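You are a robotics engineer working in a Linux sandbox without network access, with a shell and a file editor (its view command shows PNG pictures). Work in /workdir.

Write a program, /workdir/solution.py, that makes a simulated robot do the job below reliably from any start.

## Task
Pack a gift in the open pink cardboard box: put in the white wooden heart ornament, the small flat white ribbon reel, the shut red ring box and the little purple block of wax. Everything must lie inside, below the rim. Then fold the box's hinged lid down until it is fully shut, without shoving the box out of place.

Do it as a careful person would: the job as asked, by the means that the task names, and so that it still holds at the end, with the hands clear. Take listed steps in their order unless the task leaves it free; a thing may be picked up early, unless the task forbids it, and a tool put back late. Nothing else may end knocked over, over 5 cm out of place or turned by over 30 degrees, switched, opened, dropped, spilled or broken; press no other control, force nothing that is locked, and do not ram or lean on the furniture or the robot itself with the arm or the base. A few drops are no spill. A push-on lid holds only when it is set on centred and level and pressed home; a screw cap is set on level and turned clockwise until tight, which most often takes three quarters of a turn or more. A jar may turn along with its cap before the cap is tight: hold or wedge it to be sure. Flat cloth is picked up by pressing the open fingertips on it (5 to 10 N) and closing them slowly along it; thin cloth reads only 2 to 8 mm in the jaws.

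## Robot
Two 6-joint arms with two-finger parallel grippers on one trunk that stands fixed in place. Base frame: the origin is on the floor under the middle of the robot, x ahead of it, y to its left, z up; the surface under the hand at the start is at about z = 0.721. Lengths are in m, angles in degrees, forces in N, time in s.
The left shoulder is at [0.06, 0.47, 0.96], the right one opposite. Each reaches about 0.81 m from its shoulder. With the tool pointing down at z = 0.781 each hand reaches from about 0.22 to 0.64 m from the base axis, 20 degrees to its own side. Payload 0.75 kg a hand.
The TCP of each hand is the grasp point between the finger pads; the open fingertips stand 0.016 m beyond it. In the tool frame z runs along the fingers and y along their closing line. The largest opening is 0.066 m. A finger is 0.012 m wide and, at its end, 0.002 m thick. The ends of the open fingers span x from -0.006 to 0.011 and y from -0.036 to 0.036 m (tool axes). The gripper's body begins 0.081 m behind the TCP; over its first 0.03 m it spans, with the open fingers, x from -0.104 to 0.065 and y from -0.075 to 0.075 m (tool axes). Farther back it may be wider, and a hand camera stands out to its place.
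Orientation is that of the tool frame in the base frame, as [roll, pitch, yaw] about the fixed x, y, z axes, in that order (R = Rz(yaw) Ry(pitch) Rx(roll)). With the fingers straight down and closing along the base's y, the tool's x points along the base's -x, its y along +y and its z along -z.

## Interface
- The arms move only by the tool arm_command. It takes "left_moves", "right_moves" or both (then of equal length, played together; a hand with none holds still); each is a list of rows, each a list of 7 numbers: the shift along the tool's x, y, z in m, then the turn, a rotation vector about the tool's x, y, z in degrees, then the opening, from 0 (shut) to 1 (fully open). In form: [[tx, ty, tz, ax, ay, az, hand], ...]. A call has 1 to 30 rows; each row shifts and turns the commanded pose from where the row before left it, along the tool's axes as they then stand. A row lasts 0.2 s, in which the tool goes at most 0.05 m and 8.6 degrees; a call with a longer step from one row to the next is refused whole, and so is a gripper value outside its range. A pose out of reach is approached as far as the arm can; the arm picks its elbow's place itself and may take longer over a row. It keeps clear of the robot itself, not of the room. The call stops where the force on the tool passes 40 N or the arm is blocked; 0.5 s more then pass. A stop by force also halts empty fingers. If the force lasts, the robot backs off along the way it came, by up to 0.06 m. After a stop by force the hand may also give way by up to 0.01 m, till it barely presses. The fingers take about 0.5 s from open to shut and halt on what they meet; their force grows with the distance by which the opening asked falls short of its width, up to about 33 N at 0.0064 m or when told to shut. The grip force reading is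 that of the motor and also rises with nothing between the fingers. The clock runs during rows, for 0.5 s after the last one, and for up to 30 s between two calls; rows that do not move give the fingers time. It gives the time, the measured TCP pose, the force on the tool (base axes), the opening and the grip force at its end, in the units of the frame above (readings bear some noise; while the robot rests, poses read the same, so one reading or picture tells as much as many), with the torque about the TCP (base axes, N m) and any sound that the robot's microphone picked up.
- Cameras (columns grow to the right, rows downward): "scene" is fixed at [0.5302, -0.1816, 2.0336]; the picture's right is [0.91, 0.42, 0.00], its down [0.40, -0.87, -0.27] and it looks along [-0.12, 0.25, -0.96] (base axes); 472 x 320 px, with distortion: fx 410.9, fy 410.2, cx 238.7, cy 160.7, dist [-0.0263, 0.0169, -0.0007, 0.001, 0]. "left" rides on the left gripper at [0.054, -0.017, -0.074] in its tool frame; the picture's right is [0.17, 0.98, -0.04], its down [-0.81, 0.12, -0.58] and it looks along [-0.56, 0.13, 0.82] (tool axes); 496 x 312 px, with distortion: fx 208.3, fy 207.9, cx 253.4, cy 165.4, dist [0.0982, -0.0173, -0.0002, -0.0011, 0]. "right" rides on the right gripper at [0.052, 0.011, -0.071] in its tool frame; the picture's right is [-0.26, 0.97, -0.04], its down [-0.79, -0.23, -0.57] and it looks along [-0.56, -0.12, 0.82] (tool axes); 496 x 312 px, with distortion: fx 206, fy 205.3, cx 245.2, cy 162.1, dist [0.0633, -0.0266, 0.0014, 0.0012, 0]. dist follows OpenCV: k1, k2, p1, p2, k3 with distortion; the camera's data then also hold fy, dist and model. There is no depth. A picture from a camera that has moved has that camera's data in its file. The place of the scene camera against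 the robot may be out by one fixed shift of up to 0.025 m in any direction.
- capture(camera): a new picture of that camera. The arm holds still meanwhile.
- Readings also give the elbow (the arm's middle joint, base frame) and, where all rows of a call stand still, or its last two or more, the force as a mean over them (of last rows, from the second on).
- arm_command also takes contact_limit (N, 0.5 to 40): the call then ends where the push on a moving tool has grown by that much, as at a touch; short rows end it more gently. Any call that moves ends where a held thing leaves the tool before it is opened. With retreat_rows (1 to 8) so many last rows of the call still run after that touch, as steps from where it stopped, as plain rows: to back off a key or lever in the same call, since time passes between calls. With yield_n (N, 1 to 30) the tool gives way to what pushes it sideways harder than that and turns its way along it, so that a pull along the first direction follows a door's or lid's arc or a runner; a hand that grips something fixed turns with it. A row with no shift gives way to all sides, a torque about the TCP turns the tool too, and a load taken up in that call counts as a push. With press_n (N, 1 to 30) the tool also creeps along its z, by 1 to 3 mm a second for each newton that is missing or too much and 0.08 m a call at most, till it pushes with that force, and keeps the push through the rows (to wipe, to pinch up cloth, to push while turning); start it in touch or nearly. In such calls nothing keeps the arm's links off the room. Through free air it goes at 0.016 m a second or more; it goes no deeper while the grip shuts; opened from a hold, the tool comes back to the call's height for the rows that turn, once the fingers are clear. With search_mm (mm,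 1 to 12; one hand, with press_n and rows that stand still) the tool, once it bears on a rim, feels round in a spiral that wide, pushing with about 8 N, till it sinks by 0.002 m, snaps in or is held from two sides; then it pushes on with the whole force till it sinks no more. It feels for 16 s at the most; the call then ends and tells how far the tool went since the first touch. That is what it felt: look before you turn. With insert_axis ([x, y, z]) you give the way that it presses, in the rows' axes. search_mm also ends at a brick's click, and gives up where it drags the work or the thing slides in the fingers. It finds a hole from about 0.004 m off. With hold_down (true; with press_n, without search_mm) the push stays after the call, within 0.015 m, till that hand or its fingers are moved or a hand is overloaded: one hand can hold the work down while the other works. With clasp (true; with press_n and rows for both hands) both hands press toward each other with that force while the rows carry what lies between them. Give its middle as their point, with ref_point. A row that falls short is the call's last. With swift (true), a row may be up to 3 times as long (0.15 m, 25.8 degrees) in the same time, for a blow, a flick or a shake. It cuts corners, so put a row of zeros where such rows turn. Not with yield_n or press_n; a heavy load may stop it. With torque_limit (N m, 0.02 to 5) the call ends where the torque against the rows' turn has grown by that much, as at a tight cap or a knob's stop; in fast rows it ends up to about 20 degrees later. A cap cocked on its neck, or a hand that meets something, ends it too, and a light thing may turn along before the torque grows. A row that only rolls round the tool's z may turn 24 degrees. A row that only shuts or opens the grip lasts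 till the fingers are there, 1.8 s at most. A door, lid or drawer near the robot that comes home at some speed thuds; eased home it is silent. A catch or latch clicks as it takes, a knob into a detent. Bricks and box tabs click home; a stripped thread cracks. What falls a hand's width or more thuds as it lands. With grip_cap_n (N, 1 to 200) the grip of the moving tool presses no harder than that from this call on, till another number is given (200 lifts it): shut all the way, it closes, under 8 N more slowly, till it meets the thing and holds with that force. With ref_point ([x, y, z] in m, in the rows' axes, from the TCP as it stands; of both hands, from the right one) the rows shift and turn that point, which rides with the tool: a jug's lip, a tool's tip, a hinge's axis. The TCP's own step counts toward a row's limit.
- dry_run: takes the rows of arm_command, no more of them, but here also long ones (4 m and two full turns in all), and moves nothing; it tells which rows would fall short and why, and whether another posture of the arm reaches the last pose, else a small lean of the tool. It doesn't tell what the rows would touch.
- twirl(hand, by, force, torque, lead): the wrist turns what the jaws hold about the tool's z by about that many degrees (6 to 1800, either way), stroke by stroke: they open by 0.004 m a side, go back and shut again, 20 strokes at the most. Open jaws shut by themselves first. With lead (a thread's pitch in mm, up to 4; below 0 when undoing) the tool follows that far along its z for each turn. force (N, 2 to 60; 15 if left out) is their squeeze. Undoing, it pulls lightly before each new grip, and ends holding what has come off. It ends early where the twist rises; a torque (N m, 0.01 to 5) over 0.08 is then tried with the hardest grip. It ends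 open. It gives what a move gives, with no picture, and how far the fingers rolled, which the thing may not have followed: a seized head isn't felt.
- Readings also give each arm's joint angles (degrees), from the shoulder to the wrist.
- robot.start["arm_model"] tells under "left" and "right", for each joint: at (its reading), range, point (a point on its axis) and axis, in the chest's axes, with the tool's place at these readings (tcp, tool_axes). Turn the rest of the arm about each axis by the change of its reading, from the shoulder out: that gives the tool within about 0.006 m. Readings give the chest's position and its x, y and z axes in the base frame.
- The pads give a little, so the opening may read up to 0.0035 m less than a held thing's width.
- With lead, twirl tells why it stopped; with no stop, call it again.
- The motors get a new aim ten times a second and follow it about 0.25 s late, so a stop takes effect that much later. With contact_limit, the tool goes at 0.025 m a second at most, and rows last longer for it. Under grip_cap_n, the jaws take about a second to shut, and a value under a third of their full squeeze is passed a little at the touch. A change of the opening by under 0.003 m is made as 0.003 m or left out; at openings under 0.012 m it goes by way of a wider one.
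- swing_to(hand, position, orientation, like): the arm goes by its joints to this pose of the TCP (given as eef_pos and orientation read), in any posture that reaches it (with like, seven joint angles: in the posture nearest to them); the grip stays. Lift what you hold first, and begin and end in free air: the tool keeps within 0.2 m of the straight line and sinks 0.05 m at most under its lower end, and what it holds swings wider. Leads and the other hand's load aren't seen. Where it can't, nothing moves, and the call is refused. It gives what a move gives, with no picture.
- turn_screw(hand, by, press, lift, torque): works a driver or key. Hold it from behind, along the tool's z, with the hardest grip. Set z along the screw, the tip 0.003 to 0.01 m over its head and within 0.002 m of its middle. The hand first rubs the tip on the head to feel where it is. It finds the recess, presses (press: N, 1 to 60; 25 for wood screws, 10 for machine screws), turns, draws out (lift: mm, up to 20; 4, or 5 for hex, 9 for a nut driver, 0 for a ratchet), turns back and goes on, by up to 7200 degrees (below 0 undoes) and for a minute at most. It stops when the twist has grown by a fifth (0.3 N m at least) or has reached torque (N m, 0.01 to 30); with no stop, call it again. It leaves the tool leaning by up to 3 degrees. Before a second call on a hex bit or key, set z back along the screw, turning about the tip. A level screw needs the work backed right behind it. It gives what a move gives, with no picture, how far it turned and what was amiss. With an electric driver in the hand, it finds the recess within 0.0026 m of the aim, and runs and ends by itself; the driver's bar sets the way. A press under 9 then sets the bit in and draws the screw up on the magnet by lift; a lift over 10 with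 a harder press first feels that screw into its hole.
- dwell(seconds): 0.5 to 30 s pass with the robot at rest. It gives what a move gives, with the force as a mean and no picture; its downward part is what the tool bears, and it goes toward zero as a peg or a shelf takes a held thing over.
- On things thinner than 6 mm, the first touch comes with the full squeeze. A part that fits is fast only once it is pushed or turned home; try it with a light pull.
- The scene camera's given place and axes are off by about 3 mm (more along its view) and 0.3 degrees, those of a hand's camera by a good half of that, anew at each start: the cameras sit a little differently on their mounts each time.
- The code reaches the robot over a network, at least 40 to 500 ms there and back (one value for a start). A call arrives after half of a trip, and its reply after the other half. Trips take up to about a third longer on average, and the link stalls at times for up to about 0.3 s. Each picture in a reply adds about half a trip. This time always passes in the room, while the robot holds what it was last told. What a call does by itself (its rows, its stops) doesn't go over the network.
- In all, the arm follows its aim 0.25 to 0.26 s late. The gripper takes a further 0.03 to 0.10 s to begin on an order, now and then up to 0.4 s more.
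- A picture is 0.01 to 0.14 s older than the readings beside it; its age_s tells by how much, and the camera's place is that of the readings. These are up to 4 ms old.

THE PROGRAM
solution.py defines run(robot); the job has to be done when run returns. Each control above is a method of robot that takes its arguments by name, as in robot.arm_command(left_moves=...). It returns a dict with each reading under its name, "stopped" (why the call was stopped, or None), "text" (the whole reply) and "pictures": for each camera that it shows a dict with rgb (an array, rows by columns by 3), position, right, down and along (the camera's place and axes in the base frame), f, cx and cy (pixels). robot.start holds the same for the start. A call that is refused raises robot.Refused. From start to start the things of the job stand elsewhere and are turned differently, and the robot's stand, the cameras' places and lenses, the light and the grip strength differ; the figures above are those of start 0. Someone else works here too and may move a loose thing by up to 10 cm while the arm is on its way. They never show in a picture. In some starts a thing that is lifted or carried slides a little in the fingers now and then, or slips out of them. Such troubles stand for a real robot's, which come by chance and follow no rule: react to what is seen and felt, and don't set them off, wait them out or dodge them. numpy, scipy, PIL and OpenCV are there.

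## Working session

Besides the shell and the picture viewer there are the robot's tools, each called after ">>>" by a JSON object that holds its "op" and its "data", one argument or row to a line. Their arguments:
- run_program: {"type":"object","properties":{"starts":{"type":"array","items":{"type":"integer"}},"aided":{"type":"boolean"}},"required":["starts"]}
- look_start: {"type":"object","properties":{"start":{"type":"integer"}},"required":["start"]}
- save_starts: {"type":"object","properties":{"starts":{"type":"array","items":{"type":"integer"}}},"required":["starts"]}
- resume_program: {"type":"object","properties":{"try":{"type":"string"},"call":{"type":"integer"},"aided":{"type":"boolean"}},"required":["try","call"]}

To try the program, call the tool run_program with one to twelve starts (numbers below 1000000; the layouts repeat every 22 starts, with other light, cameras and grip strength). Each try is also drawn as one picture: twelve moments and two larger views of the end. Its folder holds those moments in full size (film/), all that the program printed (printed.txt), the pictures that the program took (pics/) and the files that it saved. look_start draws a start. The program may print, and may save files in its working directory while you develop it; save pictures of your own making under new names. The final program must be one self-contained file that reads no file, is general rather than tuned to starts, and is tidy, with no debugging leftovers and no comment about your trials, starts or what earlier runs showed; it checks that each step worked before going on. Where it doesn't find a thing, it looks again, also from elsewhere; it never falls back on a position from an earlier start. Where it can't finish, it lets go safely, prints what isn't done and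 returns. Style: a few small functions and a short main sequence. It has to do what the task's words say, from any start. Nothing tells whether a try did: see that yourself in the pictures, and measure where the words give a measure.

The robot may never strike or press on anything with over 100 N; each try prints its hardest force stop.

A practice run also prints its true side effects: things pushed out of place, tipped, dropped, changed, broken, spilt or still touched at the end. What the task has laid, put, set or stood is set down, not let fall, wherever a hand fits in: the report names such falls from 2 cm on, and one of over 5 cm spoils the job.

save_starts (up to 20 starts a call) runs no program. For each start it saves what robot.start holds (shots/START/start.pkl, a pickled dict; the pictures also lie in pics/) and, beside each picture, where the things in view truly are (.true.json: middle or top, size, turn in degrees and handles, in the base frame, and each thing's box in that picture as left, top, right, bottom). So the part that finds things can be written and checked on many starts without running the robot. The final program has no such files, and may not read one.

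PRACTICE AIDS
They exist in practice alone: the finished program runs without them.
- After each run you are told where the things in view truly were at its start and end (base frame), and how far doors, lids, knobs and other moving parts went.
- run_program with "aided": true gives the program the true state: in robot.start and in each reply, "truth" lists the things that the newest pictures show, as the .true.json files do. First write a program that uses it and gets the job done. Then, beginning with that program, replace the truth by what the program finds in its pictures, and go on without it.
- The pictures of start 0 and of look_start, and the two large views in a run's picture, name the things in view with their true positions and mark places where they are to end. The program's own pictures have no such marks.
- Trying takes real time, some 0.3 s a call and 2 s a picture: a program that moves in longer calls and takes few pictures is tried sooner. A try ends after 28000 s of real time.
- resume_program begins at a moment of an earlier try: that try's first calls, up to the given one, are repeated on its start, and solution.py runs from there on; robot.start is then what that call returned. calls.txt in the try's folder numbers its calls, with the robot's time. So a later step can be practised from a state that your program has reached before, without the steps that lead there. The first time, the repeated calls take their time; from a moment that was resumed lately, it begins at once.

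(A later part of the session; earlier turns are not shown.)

```bash
cd /workdir && cat src/c_see.py
```

```text
# ---------------------------------------------------------------- seeing

# Per body: the mix of red, green and blue in which it stands out, and a contrast that counts as half an edge.
CONTRAST = {"box": ((1, -1, 0), 0.06), "lid": ((1, -1, 0), 0.06), "ring box": ((0.5, -1, -0.3), 0.08),
            "wax": ((-0.3, -0.9, 1), 0.07), "heart": ((0, 0.7, 0.3), 0.04), "reel": ((0, 0.7, 0.3), 0.04),
            "fingers": ((0, -1, 0), 0.1)}
WHITE = ("heart", "reel")
MATCH = {"box": 0.4, "lid": 0.3, "fingers": 0.3, "heart": 0.3, "reel": 0.35, "ring box": 0.4, "wax": 0.4}
CHANCE = 0.12
# Per body: the search's steps in x, y and yaw, and a few points inside it.
STEP = {name: np.array([step, step, yaw * DEG]) for name, step, yaw in
        (("box", 0.015, 5), ("heart", 0.008, 12), ("reel", 0.006, 15), ("ring box", 0.006, 15), ("wax", 0.005, 22.5))}
CORE = {"box": grid((-0.12, 0, 0.12), (-0.07, 0.07), (0.015, 0.08)), "lid": grid((0.06, 0.16, 0.26), (-0.06, 0.06), (0,)),
        "heart": np.r_[grid((-0.03, 0.03), (0,), (0.05, 0.07)), grid((0,), (0,), (0.02, 0.05))],
        **{name: grid((-0.25, 0.25), (-0.25, 0.25), (0.7,)) * SIZE[name] for name in GIFTS[1:]}}
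FINGER = np.array([(x, y, z) for z, xs, ys in ((0.018, (-0.007, 0.009), (-0.002, 0.004)),
                                               (-0.03, (-0.021, 0.025), (-0.001, 0.025)),
                                               (-0.058, (-0.025, 0.033), (-0.001, 0.031))) for x in xs for y in ys])
Find = namedtuple("Find", "score lie spot")


def camera_pose(picture):
    axes = Rotation.from_matrix(np.array([picture[k] for k in ("right", "down", "along")]).T)
    return frame(axes.as_matrix(), picture["position"])


def white_point(rgb):
    """The colour of the bright, near-neutral surfaces in a picture."""
    pixels = cv2.blur(rgb.astype(np.float32), (3, 3))[::2, ::2].reshape(-1, 3) + 5
    pixels = pixels[pixels.mean(1) >= np.percentile(pixels.mean(1), 60)]
    tint, middle = np.log(pixels[:, ::2] / pixels[:, 1:2]), np.zeros(2)
    for radius in (0.25, 0.15, 0.08, 0.05, 0.05):
        near = norm(tint - middle) <= max(radius, norm(tint - middle).min())
        middle = np.median(tint[near], 0)
    return np.median(pixels[near], 0)


def colours(rgb, blown):
    """Where a white-balanced picture has the colour of each body, and of the bare table in any light and in full light."""
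    r, g, b = np.moveaxis(np.log(np.maximum(cv2.GaussianBlur(rgb, (0, 0), 0.7), 0.03)), -1, 0)
    red, blue = r - g, b - g
    pink = (red > 0.15) & (red < 0.9) & (blue > -0.06) & (blue < 0.7 * red) | blown[..., 0] & (red > 0.04)
    white = (red > -0.12) & (red < 0.3) & (blue > -0.1) & (blue < 0.15) & (g > -0.95) | blown.all(2)
    return {"box": pink, "lid": pink, "ring box": (red > 0.7) & (blue < 0.5 * red), "heart": white, "reel": white,
            "wax": (blue > 0.28) & (blue > 0.8 * red) & (red > 0.1),
            "table": (red > -0.1) & (red < 0.2) & (blue > -0.08) & (blue < 0.12) & (g > -0.85),
            "lit table": (np.abs(red - 0.015) < 0.06) & (np.abs(blue) < 0.045) & (g > -0.33)}


class View:
    """An undistorted, white-balanced picture and how its camera is mounted."""

    def __init__(self, picture, white, camera, mount=None, opening=0.0):
        self.camera, self.mount, self.wide = camera, mount, mount is not None and bool(opening > FULL - 0.0005)
        self.given = self.fitted = camera_pose(picture)
        self.K = np.array([[picture["f"], 0, picture["cx"]], [0, picture["fy"], picture["cy"]], [0, 0, 1]])
        rgb = picture["rgb"].astype(np.float32) / white
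        maps = cv2.initUndistortRectifyMap(self.K, np.array(picture["dist"]), None, self.K, rgb.shape[1::-1], cv2.CV_32FC1)
        self.rgb = cv2.remap(rgb, *maps, cv2.INTER_CUBIC, borderMode=cv2.BORDER_REPLICATE)
        self.open = cv2.remap(np.ones(rgb.shape[:2], np.uint8), *maps, cv2.INTER_NEAREST)
        self.open = ndimage.binary_erosion(self.open, iterations=3).astype(np.uint8)
        self.slopes, self.colours = {}, colours(self.rgb, self.rgb * white > 245)
        if mount is not None:
            self.q = inverse(camera, self.given @ np.linalg.inv(mount))
            for sign in (-1, 1):
                self.blank(apply(np.linalg.inv(mount), (FINGER + (0, opening / 2, 0)) * (1, sign, 1)), self.open)

    def blank(self, corners, mask):
        """Clear from a mask what a convex solid covers; its corners are in the camera's axes."""
        if corners[:, 2].max() > 0.004:
            hull = cv2.convexHull(self.pixels(np.maximum(corners, (-9, -9, 0.004))).astype(np.int32))
            cv2.polylines(cv2.fillConvexPoly(mask, hull, 0), [hull], True, 0, 5)

    def error(self, x):
        e = x[..., SLOT[self.camera + " camera"]]
        return frame(turn(0, e[..., 0]) @ turn(1, e[..., 1]) @ turn(2, e[..., 2]), e[..., 3:])

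    def pose(self, x):
        """The camera's true pose under the estimate x."""
        if self.mount is None:
            return self.given @ self.error(x)
        return forward(self.camera, self.q + x[..., SLOT[self.camera]]) @ self.mount @ self.error(x)

    def facing(self, world, name, x):
        """A body's frame in the camera's axes."""
        if name == "fingers":
            return np.linalg.inv(self.mount @ self.error(x))
        return np.linalg.inv(self.pose(x)) @ world.pose(name, x)

    def pixels(self, points):
        depth = points[..., 2:]
        return np.where(depth > 0.003, points @ self.K[:2].T / np.maximum(depth, 0.003), -1)

    def at(self, image, pixels):
        column = np.clip(pixels[..., 0] + 0.5, 0, image.shape[1] - 1).astype(int)
        return image[np.clip(pixels[..., 1] + 0.5, 0, image.shape[0] - 1).astype(int), column]

    def slope(self, name, blur):
        """The picture's gradient in a body's colour mix, in units of its contrast."""
        mix, contrast = CONTRAST[name]
        if (mix, blur) not in self.slopes:
            image = cv2.GaussianBlur(self.rgb @ np.float32(mix), (0, 0), blur) * np.float32(np.hypot(blur, 1) * 2.5 / contrast)
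            self.slopes[mix, blur] = np.dstack(np.gradient(image)[::-1])
        return self.slopes[mix, blur]

    def crests(self, name, blur):
        """The gradient scaled to less than 1, and the less the farther off the crest of an edge."""
        if (CONTRAST[name], blur) not in self.slopes:
            slope, side = self.slope(name, blur), 2 * int(2 * blur) + 3
            slope = slope - cv2.GaussianBlur(slope, (0, 0), 1 + 2 * blur)
            top = cv2.dilate(norm(slope), np.ones((side, side))) + 1e-6
            self.slopes[CONTRAST[name], blur] = slope * (norm(slope) / top / (1 + top))[..., None]
        return self.slopes[CONTRAST[name], blur]

    def shade(self, world, without):
        """Work out how deep each pixel sees before a finger or a known body is in the way."""
        camera, (rows, columns) = self.fitted, self.open.shape
        rays = apply(camera, grid(range(0, columns, 2), range(0, rows, 2), [1]) @ np.linalg.inv(self.K).T)
        depth = np.minimum(first_hit(camera[:3, 3], rays, world.blocks(without)), 9).reshape(-1, (rows + 1) // 2).T
        self.depth = cv2.erode(cv2.resize(depth, (columns, rows), interpolation=cv2.INTER_NEAREST), np.ones((7, 7))) * self.open

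    def shows(self, points):
        """The pixels of points in the camera's axes, and whether nothing is in the way of them."""
        pixels = self.pixels(points)
        return pixels, self.at(self.depth, pixels) > np.maximum(0.96 * points[..., 2], 0)


def support(name, slope, inward):
    """How much of a gradient bears out an edge that has the body on this side."""
    across = (slope * inward).sum(-1)
    aslant = np.abs(slope[..., 0] * inward[..., 1] - slope[..., 1] * inward[..., 0])
    return np.maximum((np.abs(across) if name in WHITE else across) - aslant, 0)


def outline(view, name, T, stride=1):
    """The edge pieces that show for each trial frame T: which trial, which piece, place, inward normal, length."""
    edges = Edges(*(column[::stride] for column in EDGES[name]))
    eye = np.linalg.inv(T)[:, :3, 3]
    one, other = (eye @ n.T > (n * edges.middle).sum(1) for n in (edges.one, edges.other))
    crease = ((edges.one * edges.other).sum(1) < 0.5) & (name in WHITE)
    trial, piece = np.nonzero((one != other) | (one & other & crease))
    if len(SOLIDS[name]) > 1:
        way = eye[trial] - edges.middle[piece]
        clear = edges.clear[(piece, *np.rint(5 + 5 * way / abs(way).max(1, keepdims=True)).astype(int).T)]
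        trial, piece = trial[clear], piece[clear]
    R = T[trial, :3, :3]
    points = np.einsum("nij,nj->ni", R, edges.middle[piece]) + T[trial, :3, 3]
    across = np.cross(points, np.einsum("nij,nj->ni", R, edges.along[piece]))[:, :2]
    length = norm(across) + 1e-12
    inward = across * (np.where(one[trial, piece], -1, 1) / length)[:, None]
    return trial, piece, points, inward, stride * length * view.K[0, 0] / np.maximum(points[:, 2], 0.02) ** 2


def first_hit(eye, points, blocks):
    """How far the line of sight to each point gets before it meets one of the cuboids, in units of its length."""
    hit = np.full(len(points), np.inf)
    for T, low, high in blocks:
        ends = apply(np.linalg.inv(T), np.vstack([eye, points]))
        t = (np.array([low, high])[:, None] - ends[0]) / (ends[1:] - ends[0] + 1e-12)
        enters = np.maximum(t.min(0).max(1), 0)
        hit = np.where(enters < t.max(0).min(1), np.minimum(hit, enters), hit)
    return hit


def visible(world, view, name, x):
    """The points of a body's outline that the view shows, with inward normals and lengths in pixels."""
    _, piece, before, inward, length = outline(view, name, view.facing(world, name, x[None]))
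    local, camera = EDGES[name].middle[piece], view.pose(x)
    if name == "fingers":
        return local[local[:, 2] > -0.019], inward[local[:, 2] > -0.019], length[local[:, 2] > -0.019] / 2
    points, eye = apply(world.pose(name, x), local), camera[:3, 3]
    if name in GIFTS:
        hidden = first_hit(eye, points, world.blocks(without=[name], x=x)) < 1
    else:
        beside = points - 2 * (inward @ camera[:3, :2].T) * norm(points - eye)[:, None] / view.K[0, 0]
        hidden = first_hit(eye, beside, world.blocks(without=GIFTS, x=x)) < np.inf
    keep = (view.at(view.open, view.pixels(before)) > 0) & ~hidden
    return local[keep], inward[keep], np.minimum(length[keep], 12)


def project(world, view, name, local, trials):
    return view.pixels(apply(view.facing(world, name, trials), local))


def align(world, view, names):
    """The likeliest of many estimates drawn from the present doubt, narrowed in a few rounds."""
    seen = [(name, *visible(world, view, name, world.x)) for name in names]
    root, best = np.linalg.cholesky(world.cov), np.zeros(len(world.x))
    for width, blur in ((1, 4), (0.4, 2), (0.15, 2)):
        draws = best + np.r_[np.zeros((1, len(best))), width * RNG.normal(size=(1500, len(best)))]
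        trials, score = world.x + draws @ root.T, 0
        for name, local, inward, length in seen:
            pixels = project(world, view, name, local[::2], trials)
            fit = support(name, view.at(view.crests(name, blur), pixels), inward[::2])
            score = score + fit @ length[::2]
        best = draws[np.argmax(score)]
    return world.x + root @ best


def measure(world, view, name, x, reach):
    """Seek each edge across its line. Gives how it moves with the unknowns, how far off it lies, its support and length."""
    local, inward, length = visible(world, view, name, x)
    if not len(local):
        return np.zeros((0, len(x))), length, length, length
    pixels = project(world, view, name, local, x + 1e-5 * np.eye(len(x) + 1, len(x), -1))
    jacobian = ((pixels[1:] - pixels[0]) * inward).sum(-1).T / 1e-5
    steps = np.linspace(-reach, reach, 33)
    line = np.float32(pixels[0, :, None] + steps[:, None] * inward[:, None])
    fit = support(name, cv2.remap(view.slope(name, 0.8), line, None, cv2.INTER_CUBIC), inward[:, None])
    peak = np.argmax(fit * np.exp(-0.5 * (steps / reach) ** 2), 1)
    return jacobian, steps[peak], (fit / (1 + fit))[np.arange(len(peak)), peak] * (peak % 32 > 0), length


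def refine(world, view, names, x):
    """An iterated Kalman step on the bodies' edges. Gives the estimate, its covariance and each body's match."""
    prior = np.linalg.inv(world.cov)
    for reach in (6, 4, 3, 2, 2, 2):
        parts = [measure(world, view, name, x, reach) for name in names]
        J, offset, fit, length = (np.concatenate(column) for column in zip(*parts))
        step = np.zeros(len(x))
        for _ in range(3):
            weight = 0.25 * length * fit ** 2 / (1 + (3 * (offset - J @ step) / reach) ** 2)
            cov = np.linalg.inv(prior + (J.T * weight) @ J)
            step = cov @ ((J.T * weight) @ offset + prior @ (world.x - x))
        x = x + step
    match = {name: np.average(fit * (abs(offset) < 1.3), weights=length)
             for name, (_, offset, fit, length) in zip(names, parts) if length.sum() > 20}
    return x, (cov + cov.T) / 2, match


def observe(world, view):
    """Correct the estimate by one view. Gives for each body that lay in view how well it matched, from 0 to 1."""
    if view.mount is not None:
        world.drift(view.camera, view.q)
    names = [name for name in world.known + ["fingers"] * view.wide if visible(world, view, name, world.x)[2].sum() > 20]
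    matches = {}
    while names:
        x, cov, match = refine(world, view, names, align(world, view, names))
        matches.update(match)
        poor = [name for name in match if match[name] < MATCH[name]]
        if not poor:
            world.x, world.cov = x, cov
            break
        names.remove(min(poor, key=match.get))
    view.fitted = view.pose(world.x)
    return matches


def trial_frames(world, lie, spots):
    """The frames of a body's parts if it lay in this way at these x, y, yaw."""
    z = world.table + CARD * world.in_box(spots) * (lie.name in GIFTS)
    T = frame(turn(2, spots[:, 2]), np.c_[spots[:, :2], z]) @ lie.frame
    return [(lie.name, T)] + [("lid", T @ frame(turn(1, -world.lid), HINGE))] * (lie.name == "box")


def colour_count(view, name, T):
    """For each trial frame: how many points inside a body show its colour, and how many show at all."""
    pixels, shown = view.shows(apply(T, CORE[name]))
    return np.array([(shown & view.at(view.colours[name], pixels)).sum(1), shown.sum(1)])


def plausible(world, views, lie, spots):
    """Whether the views show a body's colour at each of these spots, and no other gift is there."""
    parts = trial_frames(world, lie, spots)
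    right, shown = sum(colour_count(view, name, np.linalg.inv(view.fitted) @ T) for view in views for name, T in parts)
    keep = right > 0.7 * (shown + 0.5)
    for block in world.blocks(["box", "lid", lie.name]) * (lie.name in GIFTS):
        keep[keep] = distance(apply(parts[0][1][keep], CORE[lie.name]), block).min(1) > 0
    return keep


def evidence(world, views, lie, spots, blur=0.8):
    """For each spot, how strongly the views' edges and colours speak for a body lying there."""
    total = np.zeros(len(spots))
    for name, frames in trial_frames(world, lie, spots):
        for view in views:
            T = np.linalg.inv(view.fitted) @ frames
            right, inside = colour_count(view, name, T)
            seen = np.flatnonzero(inside)
            trial, _, points, inward, length = outline(view, name, T[seen], 3 if len(spots) > 1000 else 1)
            pixels, shown = view.shows(points)
            trial, length = seen[trial], np.minimum(length, 24) * shown
            fit = support(name, view.at(view.crests(name, blur), pixels), inward) - CHANCE - 0.4 * ((inside - right) / (inside + 1))[trial]
            total += np.bincount(trial, length * fit, len(spots)) / np.sqrt(np.bincount(trial, length, len(spots)) + 20)
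    return total


def anywhere(spots):
    return np.min([norm(spots[:, :2] - shoulder[:2]) for shoulder in SHOULDER.values()], 0) < 0.8


def near(spot, radius, swing=np.pi):
    return lambda spots: (norm(spots[:, :2] - spot[:2]) < radius) & (np.cos(spots[:, 2] - spot[2]) >= np.cos(swing))


def search(world, views, lie, allowed):
    """The allowed x, y and yaw on the table at which the views best show a body lying in this way."""
    step = STEP[lie.name]
    for view in views:
        view.shade(world, [lie.name] if lie.name in GIFTS else world.known)
    spots = grid(np.arange(0.18, 0.85, step[0]), np.arange(-0.65, 0.65, step[1]), np.arange(0, max(lie.period - DEG, DEG), step[2]))
    spots = spots[(world.inland(spots) > -CELL) & allowed(spots)]
    spots = spots[chunked(lambda part: plausible(world, views, lie, part), spots, 20000)]
    for width, blur in ((0, 2), (0.5, 1.2), (0.25, 0.8), (0.12, 0.8)):
        if not len(spots):
            return Find(0, lie, None)
        if width:
            nudges = RNG.normal(size=(len(spots), 900 // len(spots), 3)) * width * step
            spots = np.r_[spots, (spots[:, None] + nudges).reshape(-1, 3)]
        score = chunked(lambda part: evidence(world, views, lie, part, blur), spots, 4000)
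        spots = spots[np.argsort(-score)[:20 if width else 60]]
    return Find(score.max(), lie, spots[0])


def locate(world, views, name, enough, allowed=anywhere):
    """Seek a body in the views, lying in any of its ways, and enter it if there is enough evidence for it."""
    usual, *others = (search(world, views, lie, allowed) for lie in LIES[name])
    DEBUG("locate", name, usual.spot, [round(float(find.score), 1) for find in [usual] + others])
    best = max([usual] + [find._replace(score=0.85 * find.score) for find in others], key=lambda find: find.score)
    if best.score > enough:
        world.put(best.lie, best.spot, [0.03, 0.03, 6 * DEG] if len(views) == 1 else [0.005, 0.005, 4 * DEG])
    return best.score > enough


def strayed(world, view, name, radius):
    """Whether a view shows a body clearly better a little way off than where it was. If so, it is entered there."""
    spot = world.spot(name)
    find = search(world, [view], world.lie[name], near(spot, radius, 50 * DEG))
    stayed = evidence(world, [view], find.lie, spot[None])[0]
    if stayed == 0 or find.score < max(stayed, 0) + 0.5:
        return False
    change = find.spot - spot
    DEBUG("strayed?", name, change * (1e3, 1e3, 1 / DEG), find.score, stayed)
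    if norm(change[:2]) + abs(change[2]) * LENGTH / 2 * (name == "box") < 0.008:
        return False
    world.put(find.lie, find.spot, [0.004, 0.004, 2 * DEG])
    return True


def lid_evidence(world, view):
    """How well a view bears out the outline of the box together with its lid."""
    parts = [measure(world, view, name, world.x, 2) for name in ("box", "lid")]
    return sum(length @ (fit - 0.35) for _, _, fit, length in parts)


def votes(world, views, levels, colour):
    """For the cells over the table: in how many views each lies before its bare top, and in how many before something on it."""
    points = grid(*(np.arange(n) * CELL for n in CELLS + (levels,))).reshape(*CELLS, levels, 3) + np.r_[CORNER, world.table]
    bare, covered = np.zeros((2,) + points.shape[:3])
    for view in views:
        told, camera = view.open.copy(), view.fitted
        for name in world.known:
            for corners in SOLIDS[name]:
                view.blank(apply(np.linalg.inv(camera) @ world.pose(name), corners), told)
        rays = points - camera[:3, 3]
        behind = camera[:3, 3] + rays * (world.table - camera[2, 3]) / np.minimum(rays[..., 2:], -0.01)
        pixels = view.pixels(apply(np.linalg.inv(camera), points))
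        counts = view.at(told, pixels) * (world.inland(behind) > 0) * (behind[..., 0] > STAND[2][0] + 0.04)
        plain = view.at(view.colours[colour], pixels)
        bare, covered = bare + counts * plain, covered + counts * ~plain * (norm(behind - points) < 0.4)
    return bare, covered


def map_table(world, views):
    """Find the table's near corner: that of the quarter plane which holds the most bare top and the least else."""
    world.corner = World().corner
    bare, covered = votes(world, views, 1, "lit table")
    worth, cells = ((bare - 0.5 * covered) / (bare + covered + 1)).ravel(), grid(*map(np.arange, CELLS)) + CORNER / CELL
    best = -np.inf
    for R in turn(2, np.arange(180, 360, 1.5) * DEG):
        total = np.histogram2d(*(cells @ -R[:2, :2]).T, 300, [(-150, 150)] * 2, weights=worth)[0].cumsum(0).cumsum(1)
        if total.max() > best:
            corner = (149 - np.array(np.unravel_index(np.argmax(total), total.shape))) * CELL
            best, world.corner = total.max(), frame(R, R[:, :2] @ corner)


def map_clutter(world, views):
    """Take whatever hides the table's top in nearly all views for clutter, and for taller than it looks."""
    bare, covered = votes(world, views, TALLEST, "table")
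    solid = ndimage.binary_opening(covered >= 2 + 2.5 * bare, np.ones((2, 2, 2)))
    stands = solid[..., 2:7].sum(2) > 1
    stands &= world.inland(grid(*map(np.arange, CELLS)) * CELL + CORNER).reshape(CELLS) > CELL
    height = ndimage.binary_opening(stands, np.ones((3, 3))) * np.maximum(solid.sum(2) + 3, TALLEST // 2)
    height = ndimage.grey_closing(height, 11)
    height[-1, 0] = 1
    world.room = ndimage.distance_transform_edt(np.arange(LEVELS) >= height[..., None]) * CELL
```

```bash
cd /workdir && cat src/f_arm.py src/g_task.py
```

```text
# ---------------------------------------------------------------- moving

# How far each joint stays off its command after turning down and after turning up, until it has been measured.
LAG = np.array([(0.2, 2.1, 0.8, 0.3, 0.2, 0.25), (-0.2, -0.4, -0.35, -0.3, -0.2, -0.25)]) * DEG
SQUEEZE = {"heart": 30, "reel": 15, "ring box": 22, "wax": 15}


def leverage(side, q):
    """Factors on the joints' lag: that of the shoulder grows with how far out the hand is."""
    T = forward(side, q)
    out = norm((T[..., :3, 3] - T[..., :3, 2] * HAND / 2 - SHOULDER[side])[..., :2])
    return np.where(np.arange(6) == 1, (out[..., None] + 0.03) / 0.5, 1)


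def paced(side, path, pace):
    """Postures along a path, one to a row, easing in and out; at a pace of 1 the rows are nearly as long as is allowed."""
    poses = forward(side, path)
    steps = np.linalg.inv(poses[:-1]) @ poses[1:]
    effort = np.maximum(norm(steps[:, :3, 3]) / 0.04, Rotation.from_matrix(steps[:, :3, :3]).magnitude() / (7 * DEG))
    effort = np.r_[0, np.cumsum(effort + 1e-9)]
    count = int(effort[-1] / pace) + 3
    speed = np.minimum(np.minimum(np.arange(count) + 1, count - np.arange(count)) / 3, 1)
    marks = np.r_[np.cumsum(speed) / speed.sum(), 1] * effort[-1]
    return np.array([np.interp(marks, effort, joint) for joint in path.T]).T


class Camera:
    """Takes pictures, and balances their colours by the first few, which show much of the table."""

    def __init__(self, robot, world, name):
        self.robot, self.world, self.name, self.whites, self.mount = robot, world, name, [], None
        if name in SHOULDER:
            picture = robot.start["pictures"][name]
            self.mount = np.linalg.inv(read_pose(robot.start, name)) @ camera_pose(picture)
            self.sample = View(picture, white_point(picture["rgb"]), name, self.mount, FULL)

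    def view(self, opening=FULL):
        picture = self.robot.capture(camera=self.name)["pictures"][self.name]
        self.whites.append(white_point(picture["rgb"]) if len(self.whites) < 4 else np.median(self.whites[:4], 0))
        view = View(picture, self.whites[-1], self.name, self.mount, opening)
        view.fitted = view.pose(self.world.x)
        return view


class Arm:
    """Moves an arm to true postures: its commands allow for the joints' offsets and lead them by their lag."""

    def __init__(self, robot, world, side):
        self.robot, self.world, self.side, self.camera = robot, world, side, Camera(robot, world, side)
        self.reply, self.lag, self.opening = robot.start, LAG.copy(), FULL
        self.held = self.grasp = self.exit = None
        self.aim = forward(side, self.q - LAG.mean(0) * leverage(side, self.q))

    @property
    def q(self):
        return inverse(self.side, read_pose(self.reply, self.side)) + self.world.x[SLOT[self.side]]

    @property
    def pose(self):
        return forward(self.side, self.q)

    @property
    def width(self):
        return self.reply[self.side + "_grip_width"]

    def send(self, aims, **options):
        """Command these tool poses, one to a row."""
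        for part in np.split(aims, range(30, len(aims), 30)):
            steps = np.linalg.inv(np.r_[[self.aim], part[:-1]]) @ part
            turns = Rotation.from_matrix(steps[:, :3, :3]).as_rotvec(degrees=True)
            rows = np.c_[steps[:, :3, 3], turns, np.full(len(part), self.opening / FULL)]
            self.reply = self.robot.arm_command(**{self.side + "_moves": rows.tolist()}, **options)
            self.aim = part[-1]
            if self.reply["stopped"]:
                self.aim = read_pose(self.reply, self.side)
            if self.held and self.width < 0.008:
                lost, self.held = self.held, None
                raise Trouble(f"the {lost.name} slipped out of the fingers")
            if self.reply["stopped"]:
                raise Trouble(self.reply["stopped"])

    def follow(self, path, pace=1.0):
        """Go along a dense path of postures, and learn the lag from where the arm comes to rest."""
        offset, lever = self.world.x[SLOT[self.side]], leverage(self.side, path)
        commands, last, heading = [inverse(self.side, self.aim)], path[0], np.full(6, -1)
        lag = path[0] - offset - commands[0]
        for q, factor in zip(path[1:], lever[1:]):
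            moved = abs(q - last) > 0.06 * DEG
            heading, last = np.where(moved, q > last, heading), np.where(moved, q, last)
            lag = np.where(moved, self.lag[heading, range(6)] * factor, lag)
            commands.append(q - offset - lag)
        self.send(forward(self.side, paced(self.side, np.array(commands), pace)))
        surprise = np.clip((self.q - path[-1]) / np.maximum(lever[-1], 0.7), -0.7 * DEG, 0.7 * DEG) * (heading >= 0)
        self.lag += surprise * np.where(heading == np.arange(2)[:, None], 1, 0.4)

    def line(self, goal, pace=0.4):
        """Go straight to a tool pose."""
        start, t = self.pose, np.linspace(0, 1, 41)[:, None]
        swing = Rotation.from_matrix(start[:3, :3].T @ goal[:3, :3]).as_rotvec()
        R = start[:3, :3] @ Rotation.from_rotvec(t * swing).as_matrix()
        self.follow(inverse(self.side, frame(R, start[:3, 3] + t * (goal[:3, 3] - start[:3, 3]))), pace)

    def settle(self, goal, within, tries=3):
        """Creep up on a tool pose. Gives how far off the tool stays."""
        for _ in range(tries):
            if norm(self.pose[:3, 3] - goal[:3, 3]) > within:
                self.line(goal, 0.18)
        return norm(self.pose[:3, 3] - goal[:3, 3])

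    def travel(self, goal):
        """Go to a posture by a free route."""
        spheres = carrying(self.side, self.held, self.grasp) if self.held else hand_spheres(self.side, self.opening)
        for _ in range(4):
            path = route(self.world, self.side, self.q, goal, spheres, bool(self.held))
            if path is not None:
                return self.follow(path, 0.7 if self.held else 1)
        raise Trouble(f"no free route for the {self.side} arm")

    def fingers(self, opening, squeeze=15):
        self.opening = opening
        self.send(np.tile(self.aim, (5, 1, 1)), grip_cap_n=squeeze)

    def back_out(self):
        """Leave a tight place by the way that led into it."""
        if self.exit is not None:
            self.line(self.exit)
        self.exit = None

    def park(self):
        self.back_out()
        if abs(self.q - HOME[self.side]).max() > 12 * DEG:
            self.travel(HOME[self.side])
        if self.opening < FULL:
            self.fingers(FULL)

    def look(self):
        """Correct the estimate by a picture from the hand. Gives the view and how well each body in it matched."""
        view = self.camera.view(self.width)
        for corners in SOLIDS[self.held.name] if self.held else ():
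            view.blank(apply(np.linalg.inv(self.grasp @ view.mount), corners + 0.2 * (corners - corners.mean(0))), view.open)
        return view, observe(self.world, view)

    def look_at(self, points, worth, reach, without=()):
        """Look from where the most of the points' worth is in sight. What has been seen is worth less afterwards."""
        self.travel(viewpoint(self.world, self.camera.sample, self.q, points, worth, reach, without))
        view, matches = self.look()
        worth *= 1 - 0.8 * in_sight(self.world, view, view.fitted, points, reach, without)
        return view, matches


class Crew:
    """The arms, the scene camera and what they have found out."""

    def __init__(self, robot):
        self.robot, self.world = robot, World()
        self.scene, self.arms = Camera(robot, self.world, "scene"), [Arm(robot, self.world, side) for side in SHOULDER]

    def arm(self, side):
        """This arm, once the other one is out of its way."""
        other, arm = sorted(self.arms, key=lambda arm: arm.side == side)
        other.park()
        return arm

    def nearest(self, name):
        return self.arm(min(SHOULDER, key=lambda side: norm((SHOULDER[side] - self.world.spot(name))[:2])))


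# ---------------------------------------------------------------- finding the things

ENOUGH = {"box": 0.3, "heart": 4, "reel": 5, "ring box": 6, "wax": 1.5}


def glances(crew):
    """The scene camera's view, and then views from the hands, which stay higher than the open lid."""
    yield crew.scene.view()
    for side in SHOULDER:
        arm = crew.arm(side)
        for waist in (35, 65):
            arm.follow(np.linspace(arm.q, np.r_[-np.sign(SHOULDER[side][1]) * waist * DEG, HOME[side][1:4], 80 * DEG, 0], 40))
            yield arm.camera.view()
        arm.follow(np.linspace(arm.q, HOME[side], 40))


def find_box(crew):
    """Find the box, and in the same view the brightly coloured gifts, which help to tell where the cameras are."""
    world = crew.world
    for view in glances(crew):
        if locate(world, [view], "box", ENOUGH["box"]):
            for name in {"ring box", "wax"} - set(world.known):
                locate(world, [view], name, 0.5)
            observe(world, view)
            return view
    raise Trouble("the box is not to be seen")


def survey(crew):
    """Find the box, the table's edges, the clutter and the gifts that are not yet packed. Look closer if one is missing."""
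    world = crew.world
    for name in set(GIFTS) - set(world.packed):
        world.forget(name)
    views = [find_box(crew)]
    map_table(world, views)
    top = grid(np.arange(0.22, 0.8, 0.03), np.arange(-0.5, 0.5, 0.03), [world.table + 0.015])
    top = top[world.inland(top) > 0]
    points = np.r_[top, apply(world.pose("box"), SOLIDS["box"][0])]
    worth = np.ones(len(points))
    for reach in (0.45, 0.33):
        for side in SHOULDER:
            for share in (0.1, 0.02, 0.02, 0.02):
                worth[len(top):] = share * worth[:len(top)].sum()
                views.append(crew.arm(side).look_at(points, worth, reach)[0])
        for view in views:
            observe(copy(world), view)
        map_table(world, views)
        for name in [name for name in reversed(GIFTS) if name not in world.packed]:
            world.forget(name)
            if not locate(world, views, name, ENOUGH[name]) and reach < 0.4:
                locate(world, views, name, ENOUGH[name] / 2, world.in_box)
        if set(GIFTS) <= set(world.known):
            break
    map_clutter(world, views)


def watch_box(crew):
    if strayed(crew.world, crew.scene.view(), "box", 0.13):
        raise Trouble("the box has moved")


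def check(crew, arm, name, doubt):
    """Look at a body from where the hand is, and make sure that it and the box are still in their places."""
    watch_box(crew)
    crew.world.loosen(name, doubt)
    view, matches = arm.look()
    if name in GIFTS and (matches.get(name, 1) < MATCH[name] or strayed(crew.world, view, name, 0.05)):
        raise Trouble(f"the {name} is not where it was")


def inspect(world, arm, name):
    """See that a gift lies as it was set down, or else how it has come to lie."""
    points, views = apply(world.pose(name), CORE[name]), []
    worth, nearby = np.ones(len(points)), near(world.spot(name), 0.08)
    for _ in range(3):
        view, matches = arm.look_at(points, worth, 0.27, [name])
        if matches.get(name, 0) > 0.68:
            return
        views.append(view)
    world.forget(name)
    if not locate(world, views, name, 1.5, nearby):
        raise Trouble(f"the {name} is not where it was set down")


# ---------------------------------------------------------------- packing

def pick(crew, arm, plan):
    """Take a gift, aiming by a look from above it and another from close by, and lift it."""
    world, lie, stop = crew.world, plan.lie, plan.pick
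    hold, hover = np.linalg.inv(rigid(world.pose(lie.name))) @ stop.pose, shifted(stop.pose, stop.away)
    clear = (world.table + world.lie[lie.name].height + 0.035 - stop.pose[2, 3]) / RISE
    arm.travel(inverse(arm.side, hover))
    check(crew, arm, lie.name, [0.004, 0.004, 3 * DEG])
    arm.exit, arm.opening = hover, opening_for(lie)
    arm.line(shifted(rigid(world.pose(lie.name)) @ hold, clear * stop.away))
    check(crew, arm, lie.name, [0.001, 0.001, DEG])
    goal = rigid(world.pose(lie.name)) @ hold
    arm.settle(shifted(goal, (clear - 0.1) * stop.away), 0.001)
    if arm.settle(goal, 0.0015) > 0.005:
        raise Trouble(f"the fingers do not get down to the {lie.name}")
    DEBUG("at grip", (arm.pose - goal)[:3, 3] * 1e3)
    arm.fingers(0, SQUEEZE[lie.name])
    DEBUG("grip", lie.name, arm.width, arm.reply[arm.side + "_grasp_force"])
    if abs(arm.width - lie.grip) > 0.007:
        arm.fingers(opening_for(lie))
        raise Trouble(f"the fingers missed the {lie.name}")
    arm.held, arm.grasp = lie, plan.grasp
    world.forget(lie.name)
    arm.back_out()


def place(crew, arm, stop):
    """Set the held gift down, aiming by a look at the box, and see how it lies."""
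    world, lie = crew.world, arm.held
    relative = np.linalg.inv(rigid(world.pose("box"))) @ stop.pose
    watch_box(crew)
    arm.travel(inverse(arm.side, shifted(stop.pose, stop.away)))
    check(crew, arm, "box", [0.001, 0.001, 0.3 * DEG])
    goal = rigid(world.pose("box")) @ relative
    arm.exit = shifted(goal, stop.away)
    arm.settle(shifted(goal, 0.92 * stop.away), 0.002)
    arm.line(shifted(goal, 0.15 * stop.away))
    arm.settle(goal, 0.0025, 2)
    DEBUG("at place", (arm.pose - goal)[:3, 3] * 1e3, arm.width)
    if arm.pose[2, 3] - goal[2, 3] > 0.02:
        raise Trouble(f"the {lie.name} does not get down to its place")
    arm.held = None
    arm.fingers(opening_for(lie, LET_GO))
    T = arm.pose @ np.linalg.inv(lie.frame @ arm.grasp)
    world.put(lie, np.r_[T[:2, 3], np.arctan2(T[1, 0], T[0, 0])], [0.004, 0.004, 4 * DEG])
    arm.back_out()
    arm.opening = FULL
    world.loosen("box", [0.002, 0.002, 0.7 * DEG])
    inspect(world, arm, lie.name)


def unpacked(world):
    """The gifts that are outside the box, or lie in it in a way that reaches up to its rim."""
    return [name for name in GIFTS if name not in world.packed or not world.lie[name].sides]


def pack(crew, name):
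    """Move a gift into the box, by way of the table where no one grip serves for both taking and placing it."""
    world = crew.world
    for relays in range(1, 4):
        waiting = [gift for gift in unpacked(world) if gift in world.known]
        plan = name in waiting and plan_transfer(world, waiting[waiting.index(name):], RELAY * relays)
        if not plan:
            return
        DEBUG("plan", name, plan.side, plan.pick.cost, plan.place.cost, np.arccos(-(plan.lie.frame @ plan.grasp)[2, 2]) / DEG)
        arm = crew.arm(plan.side)
        pick(crew, arm, plan)
        place(crew, arm, plan.place)


def pack_gifts(crew):
    survey(crew)
    for name in GIFTS:
        pack(crew, name)
    for name in crew.world.packed:
        inspect(crew.world, crew.nearest("box"), name)
    if unpacked(crew.world):
        raise Trouble("not packed: " + ", ".join(unpacked(crew.world)))


# ---------------------------------------------------------------- shutting the lid

AJAR, SHUT = 7 * DEG, 1.2 * DEG


def gauge_lid(crew):
    """Measure the lid's angle: roughly by the scene camera, then from close by."""
    world, view = crew.world, crew.scene.view()
    strayed(world, view, "box", 0.13)
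    world.x[SLOT["lid"]] = max(np.arange(0, 106, 1.5) * DEG, key=lambda angle: lid_evidence(world.with_lid(angle), view) - 30 * abs(angle - world.lid))
    DEBUG("gauge", world.lid / DEG)
    world.loosen("lid", [4 * DEG])
    world.loosen("box", [0.003, 0.003, DEG])
    observe(world, view)
    corners = np.vstack([apply(world.pose(name), SOLIDS[name][0]) for name in ("box", "lid")])
    crew.nearest("box").look_at(corners, np.ones(len(corners)), 0.35)


def press(arm):
    """Push straight down, a little harder each time, until the catch has clicked."""
    for _ in range(20):
        clicked = "click" in arm.reply["text"]
        arm.send(shifted(arm.aim, np.outer((-0.001, -0.002), UP)))
        DEBUG("press", arm.pose[2, 3] * 1e3 - arm.world.table * 1e3, arm.reply[arm.side + "_force"])
        if clicked:
            return


def push_lid(crew, end):
    """Push the lid toward this angle with the shut fingertips, and press it home if that angle is 0."""
    side, way, angles = plan_stroke(crew.world, end)
    DEBUG("stroke", side, way, angles[[0, -1]] / DEG)
    world, arm = crew.world.with_lid(crew.world.lid), crew.arm(side)
    arm.fingers(0)
    arm.travel(inverse(side, on_lid(world, angles[0], way)))
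    watch_box(crew)
    marks = np.linspace(angles[0], angles[-1], len(angles) // 4 + 2)
    for a, b in zip(marks, marks[1:]):
        arm.exit = on_lid(world, a, way)
        arm.follow(np.r_[[arm.q], inverse(side, on_lid(world, np.linspace(a, b, 40), way))], 0.3)
        crew.world.x[SLOT["lid"]] = b
        DEBUG("lid", b / DEG, (arm.pose - on_lid(world, b, way))[:3, 3] * 1e3, arm.reply[side + "_force"])
    if angles[-1] == 0:
        press(arm)
    arm.park()


def shut_lid(crew):
    for _ in range(5):
        gauge_lid(crew)
        if crew.world.lid < SHUT:
            return
        push_lid(crew, AJAR if crew.world.lid > 3 * AJAR else 0)
    raise Trouble("the lid is not shut")


# ---------------------------------------------------------------- the job

def clear_hands(crew):
    """Set down on free table what a hand still holds, and take both arms out of the way."""
    for arm in crew.arms:
        arm.back_out()
        if arm.held:
            spots, extra = table_spots(crew.world, arm.held)
            place(crew, arm, best_stop(crew.world, arm.side, spots @ arm.grasp, carrying(arm.side, arm.held, arm.grasp), (), extra))
        arm.park()


def persist(crew, tries, *steps):
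    """Take the steps, and start over after a trouble. Tells whether they were got through."""
    for _ in range(tries):
        try:
            for step in steps:
                step(crew)
            return True
        except (Trouble, crew.robot.Refused) as trouble:
            print("Trouble:", trouble)
    return False


def run(robot):
    crew = Crew(robot)
    for arm in crew.arms:
        arm.follow(np.linspace(arm.q, HOME[arm.side], 40))
    if not persist(crew, 5, clear_hands, pack_gifts):
        print("Not done: the lid is open, and these are not known to be packed:", ", ".join(unpacked(crew.world)) or "none")
    elif not persist(crew, 3, clear_hands, shut_lid):
        print("Not done: the gifts are packed, but the lid is not fully shut")
    persist(crew, 3, clear_hands)
```

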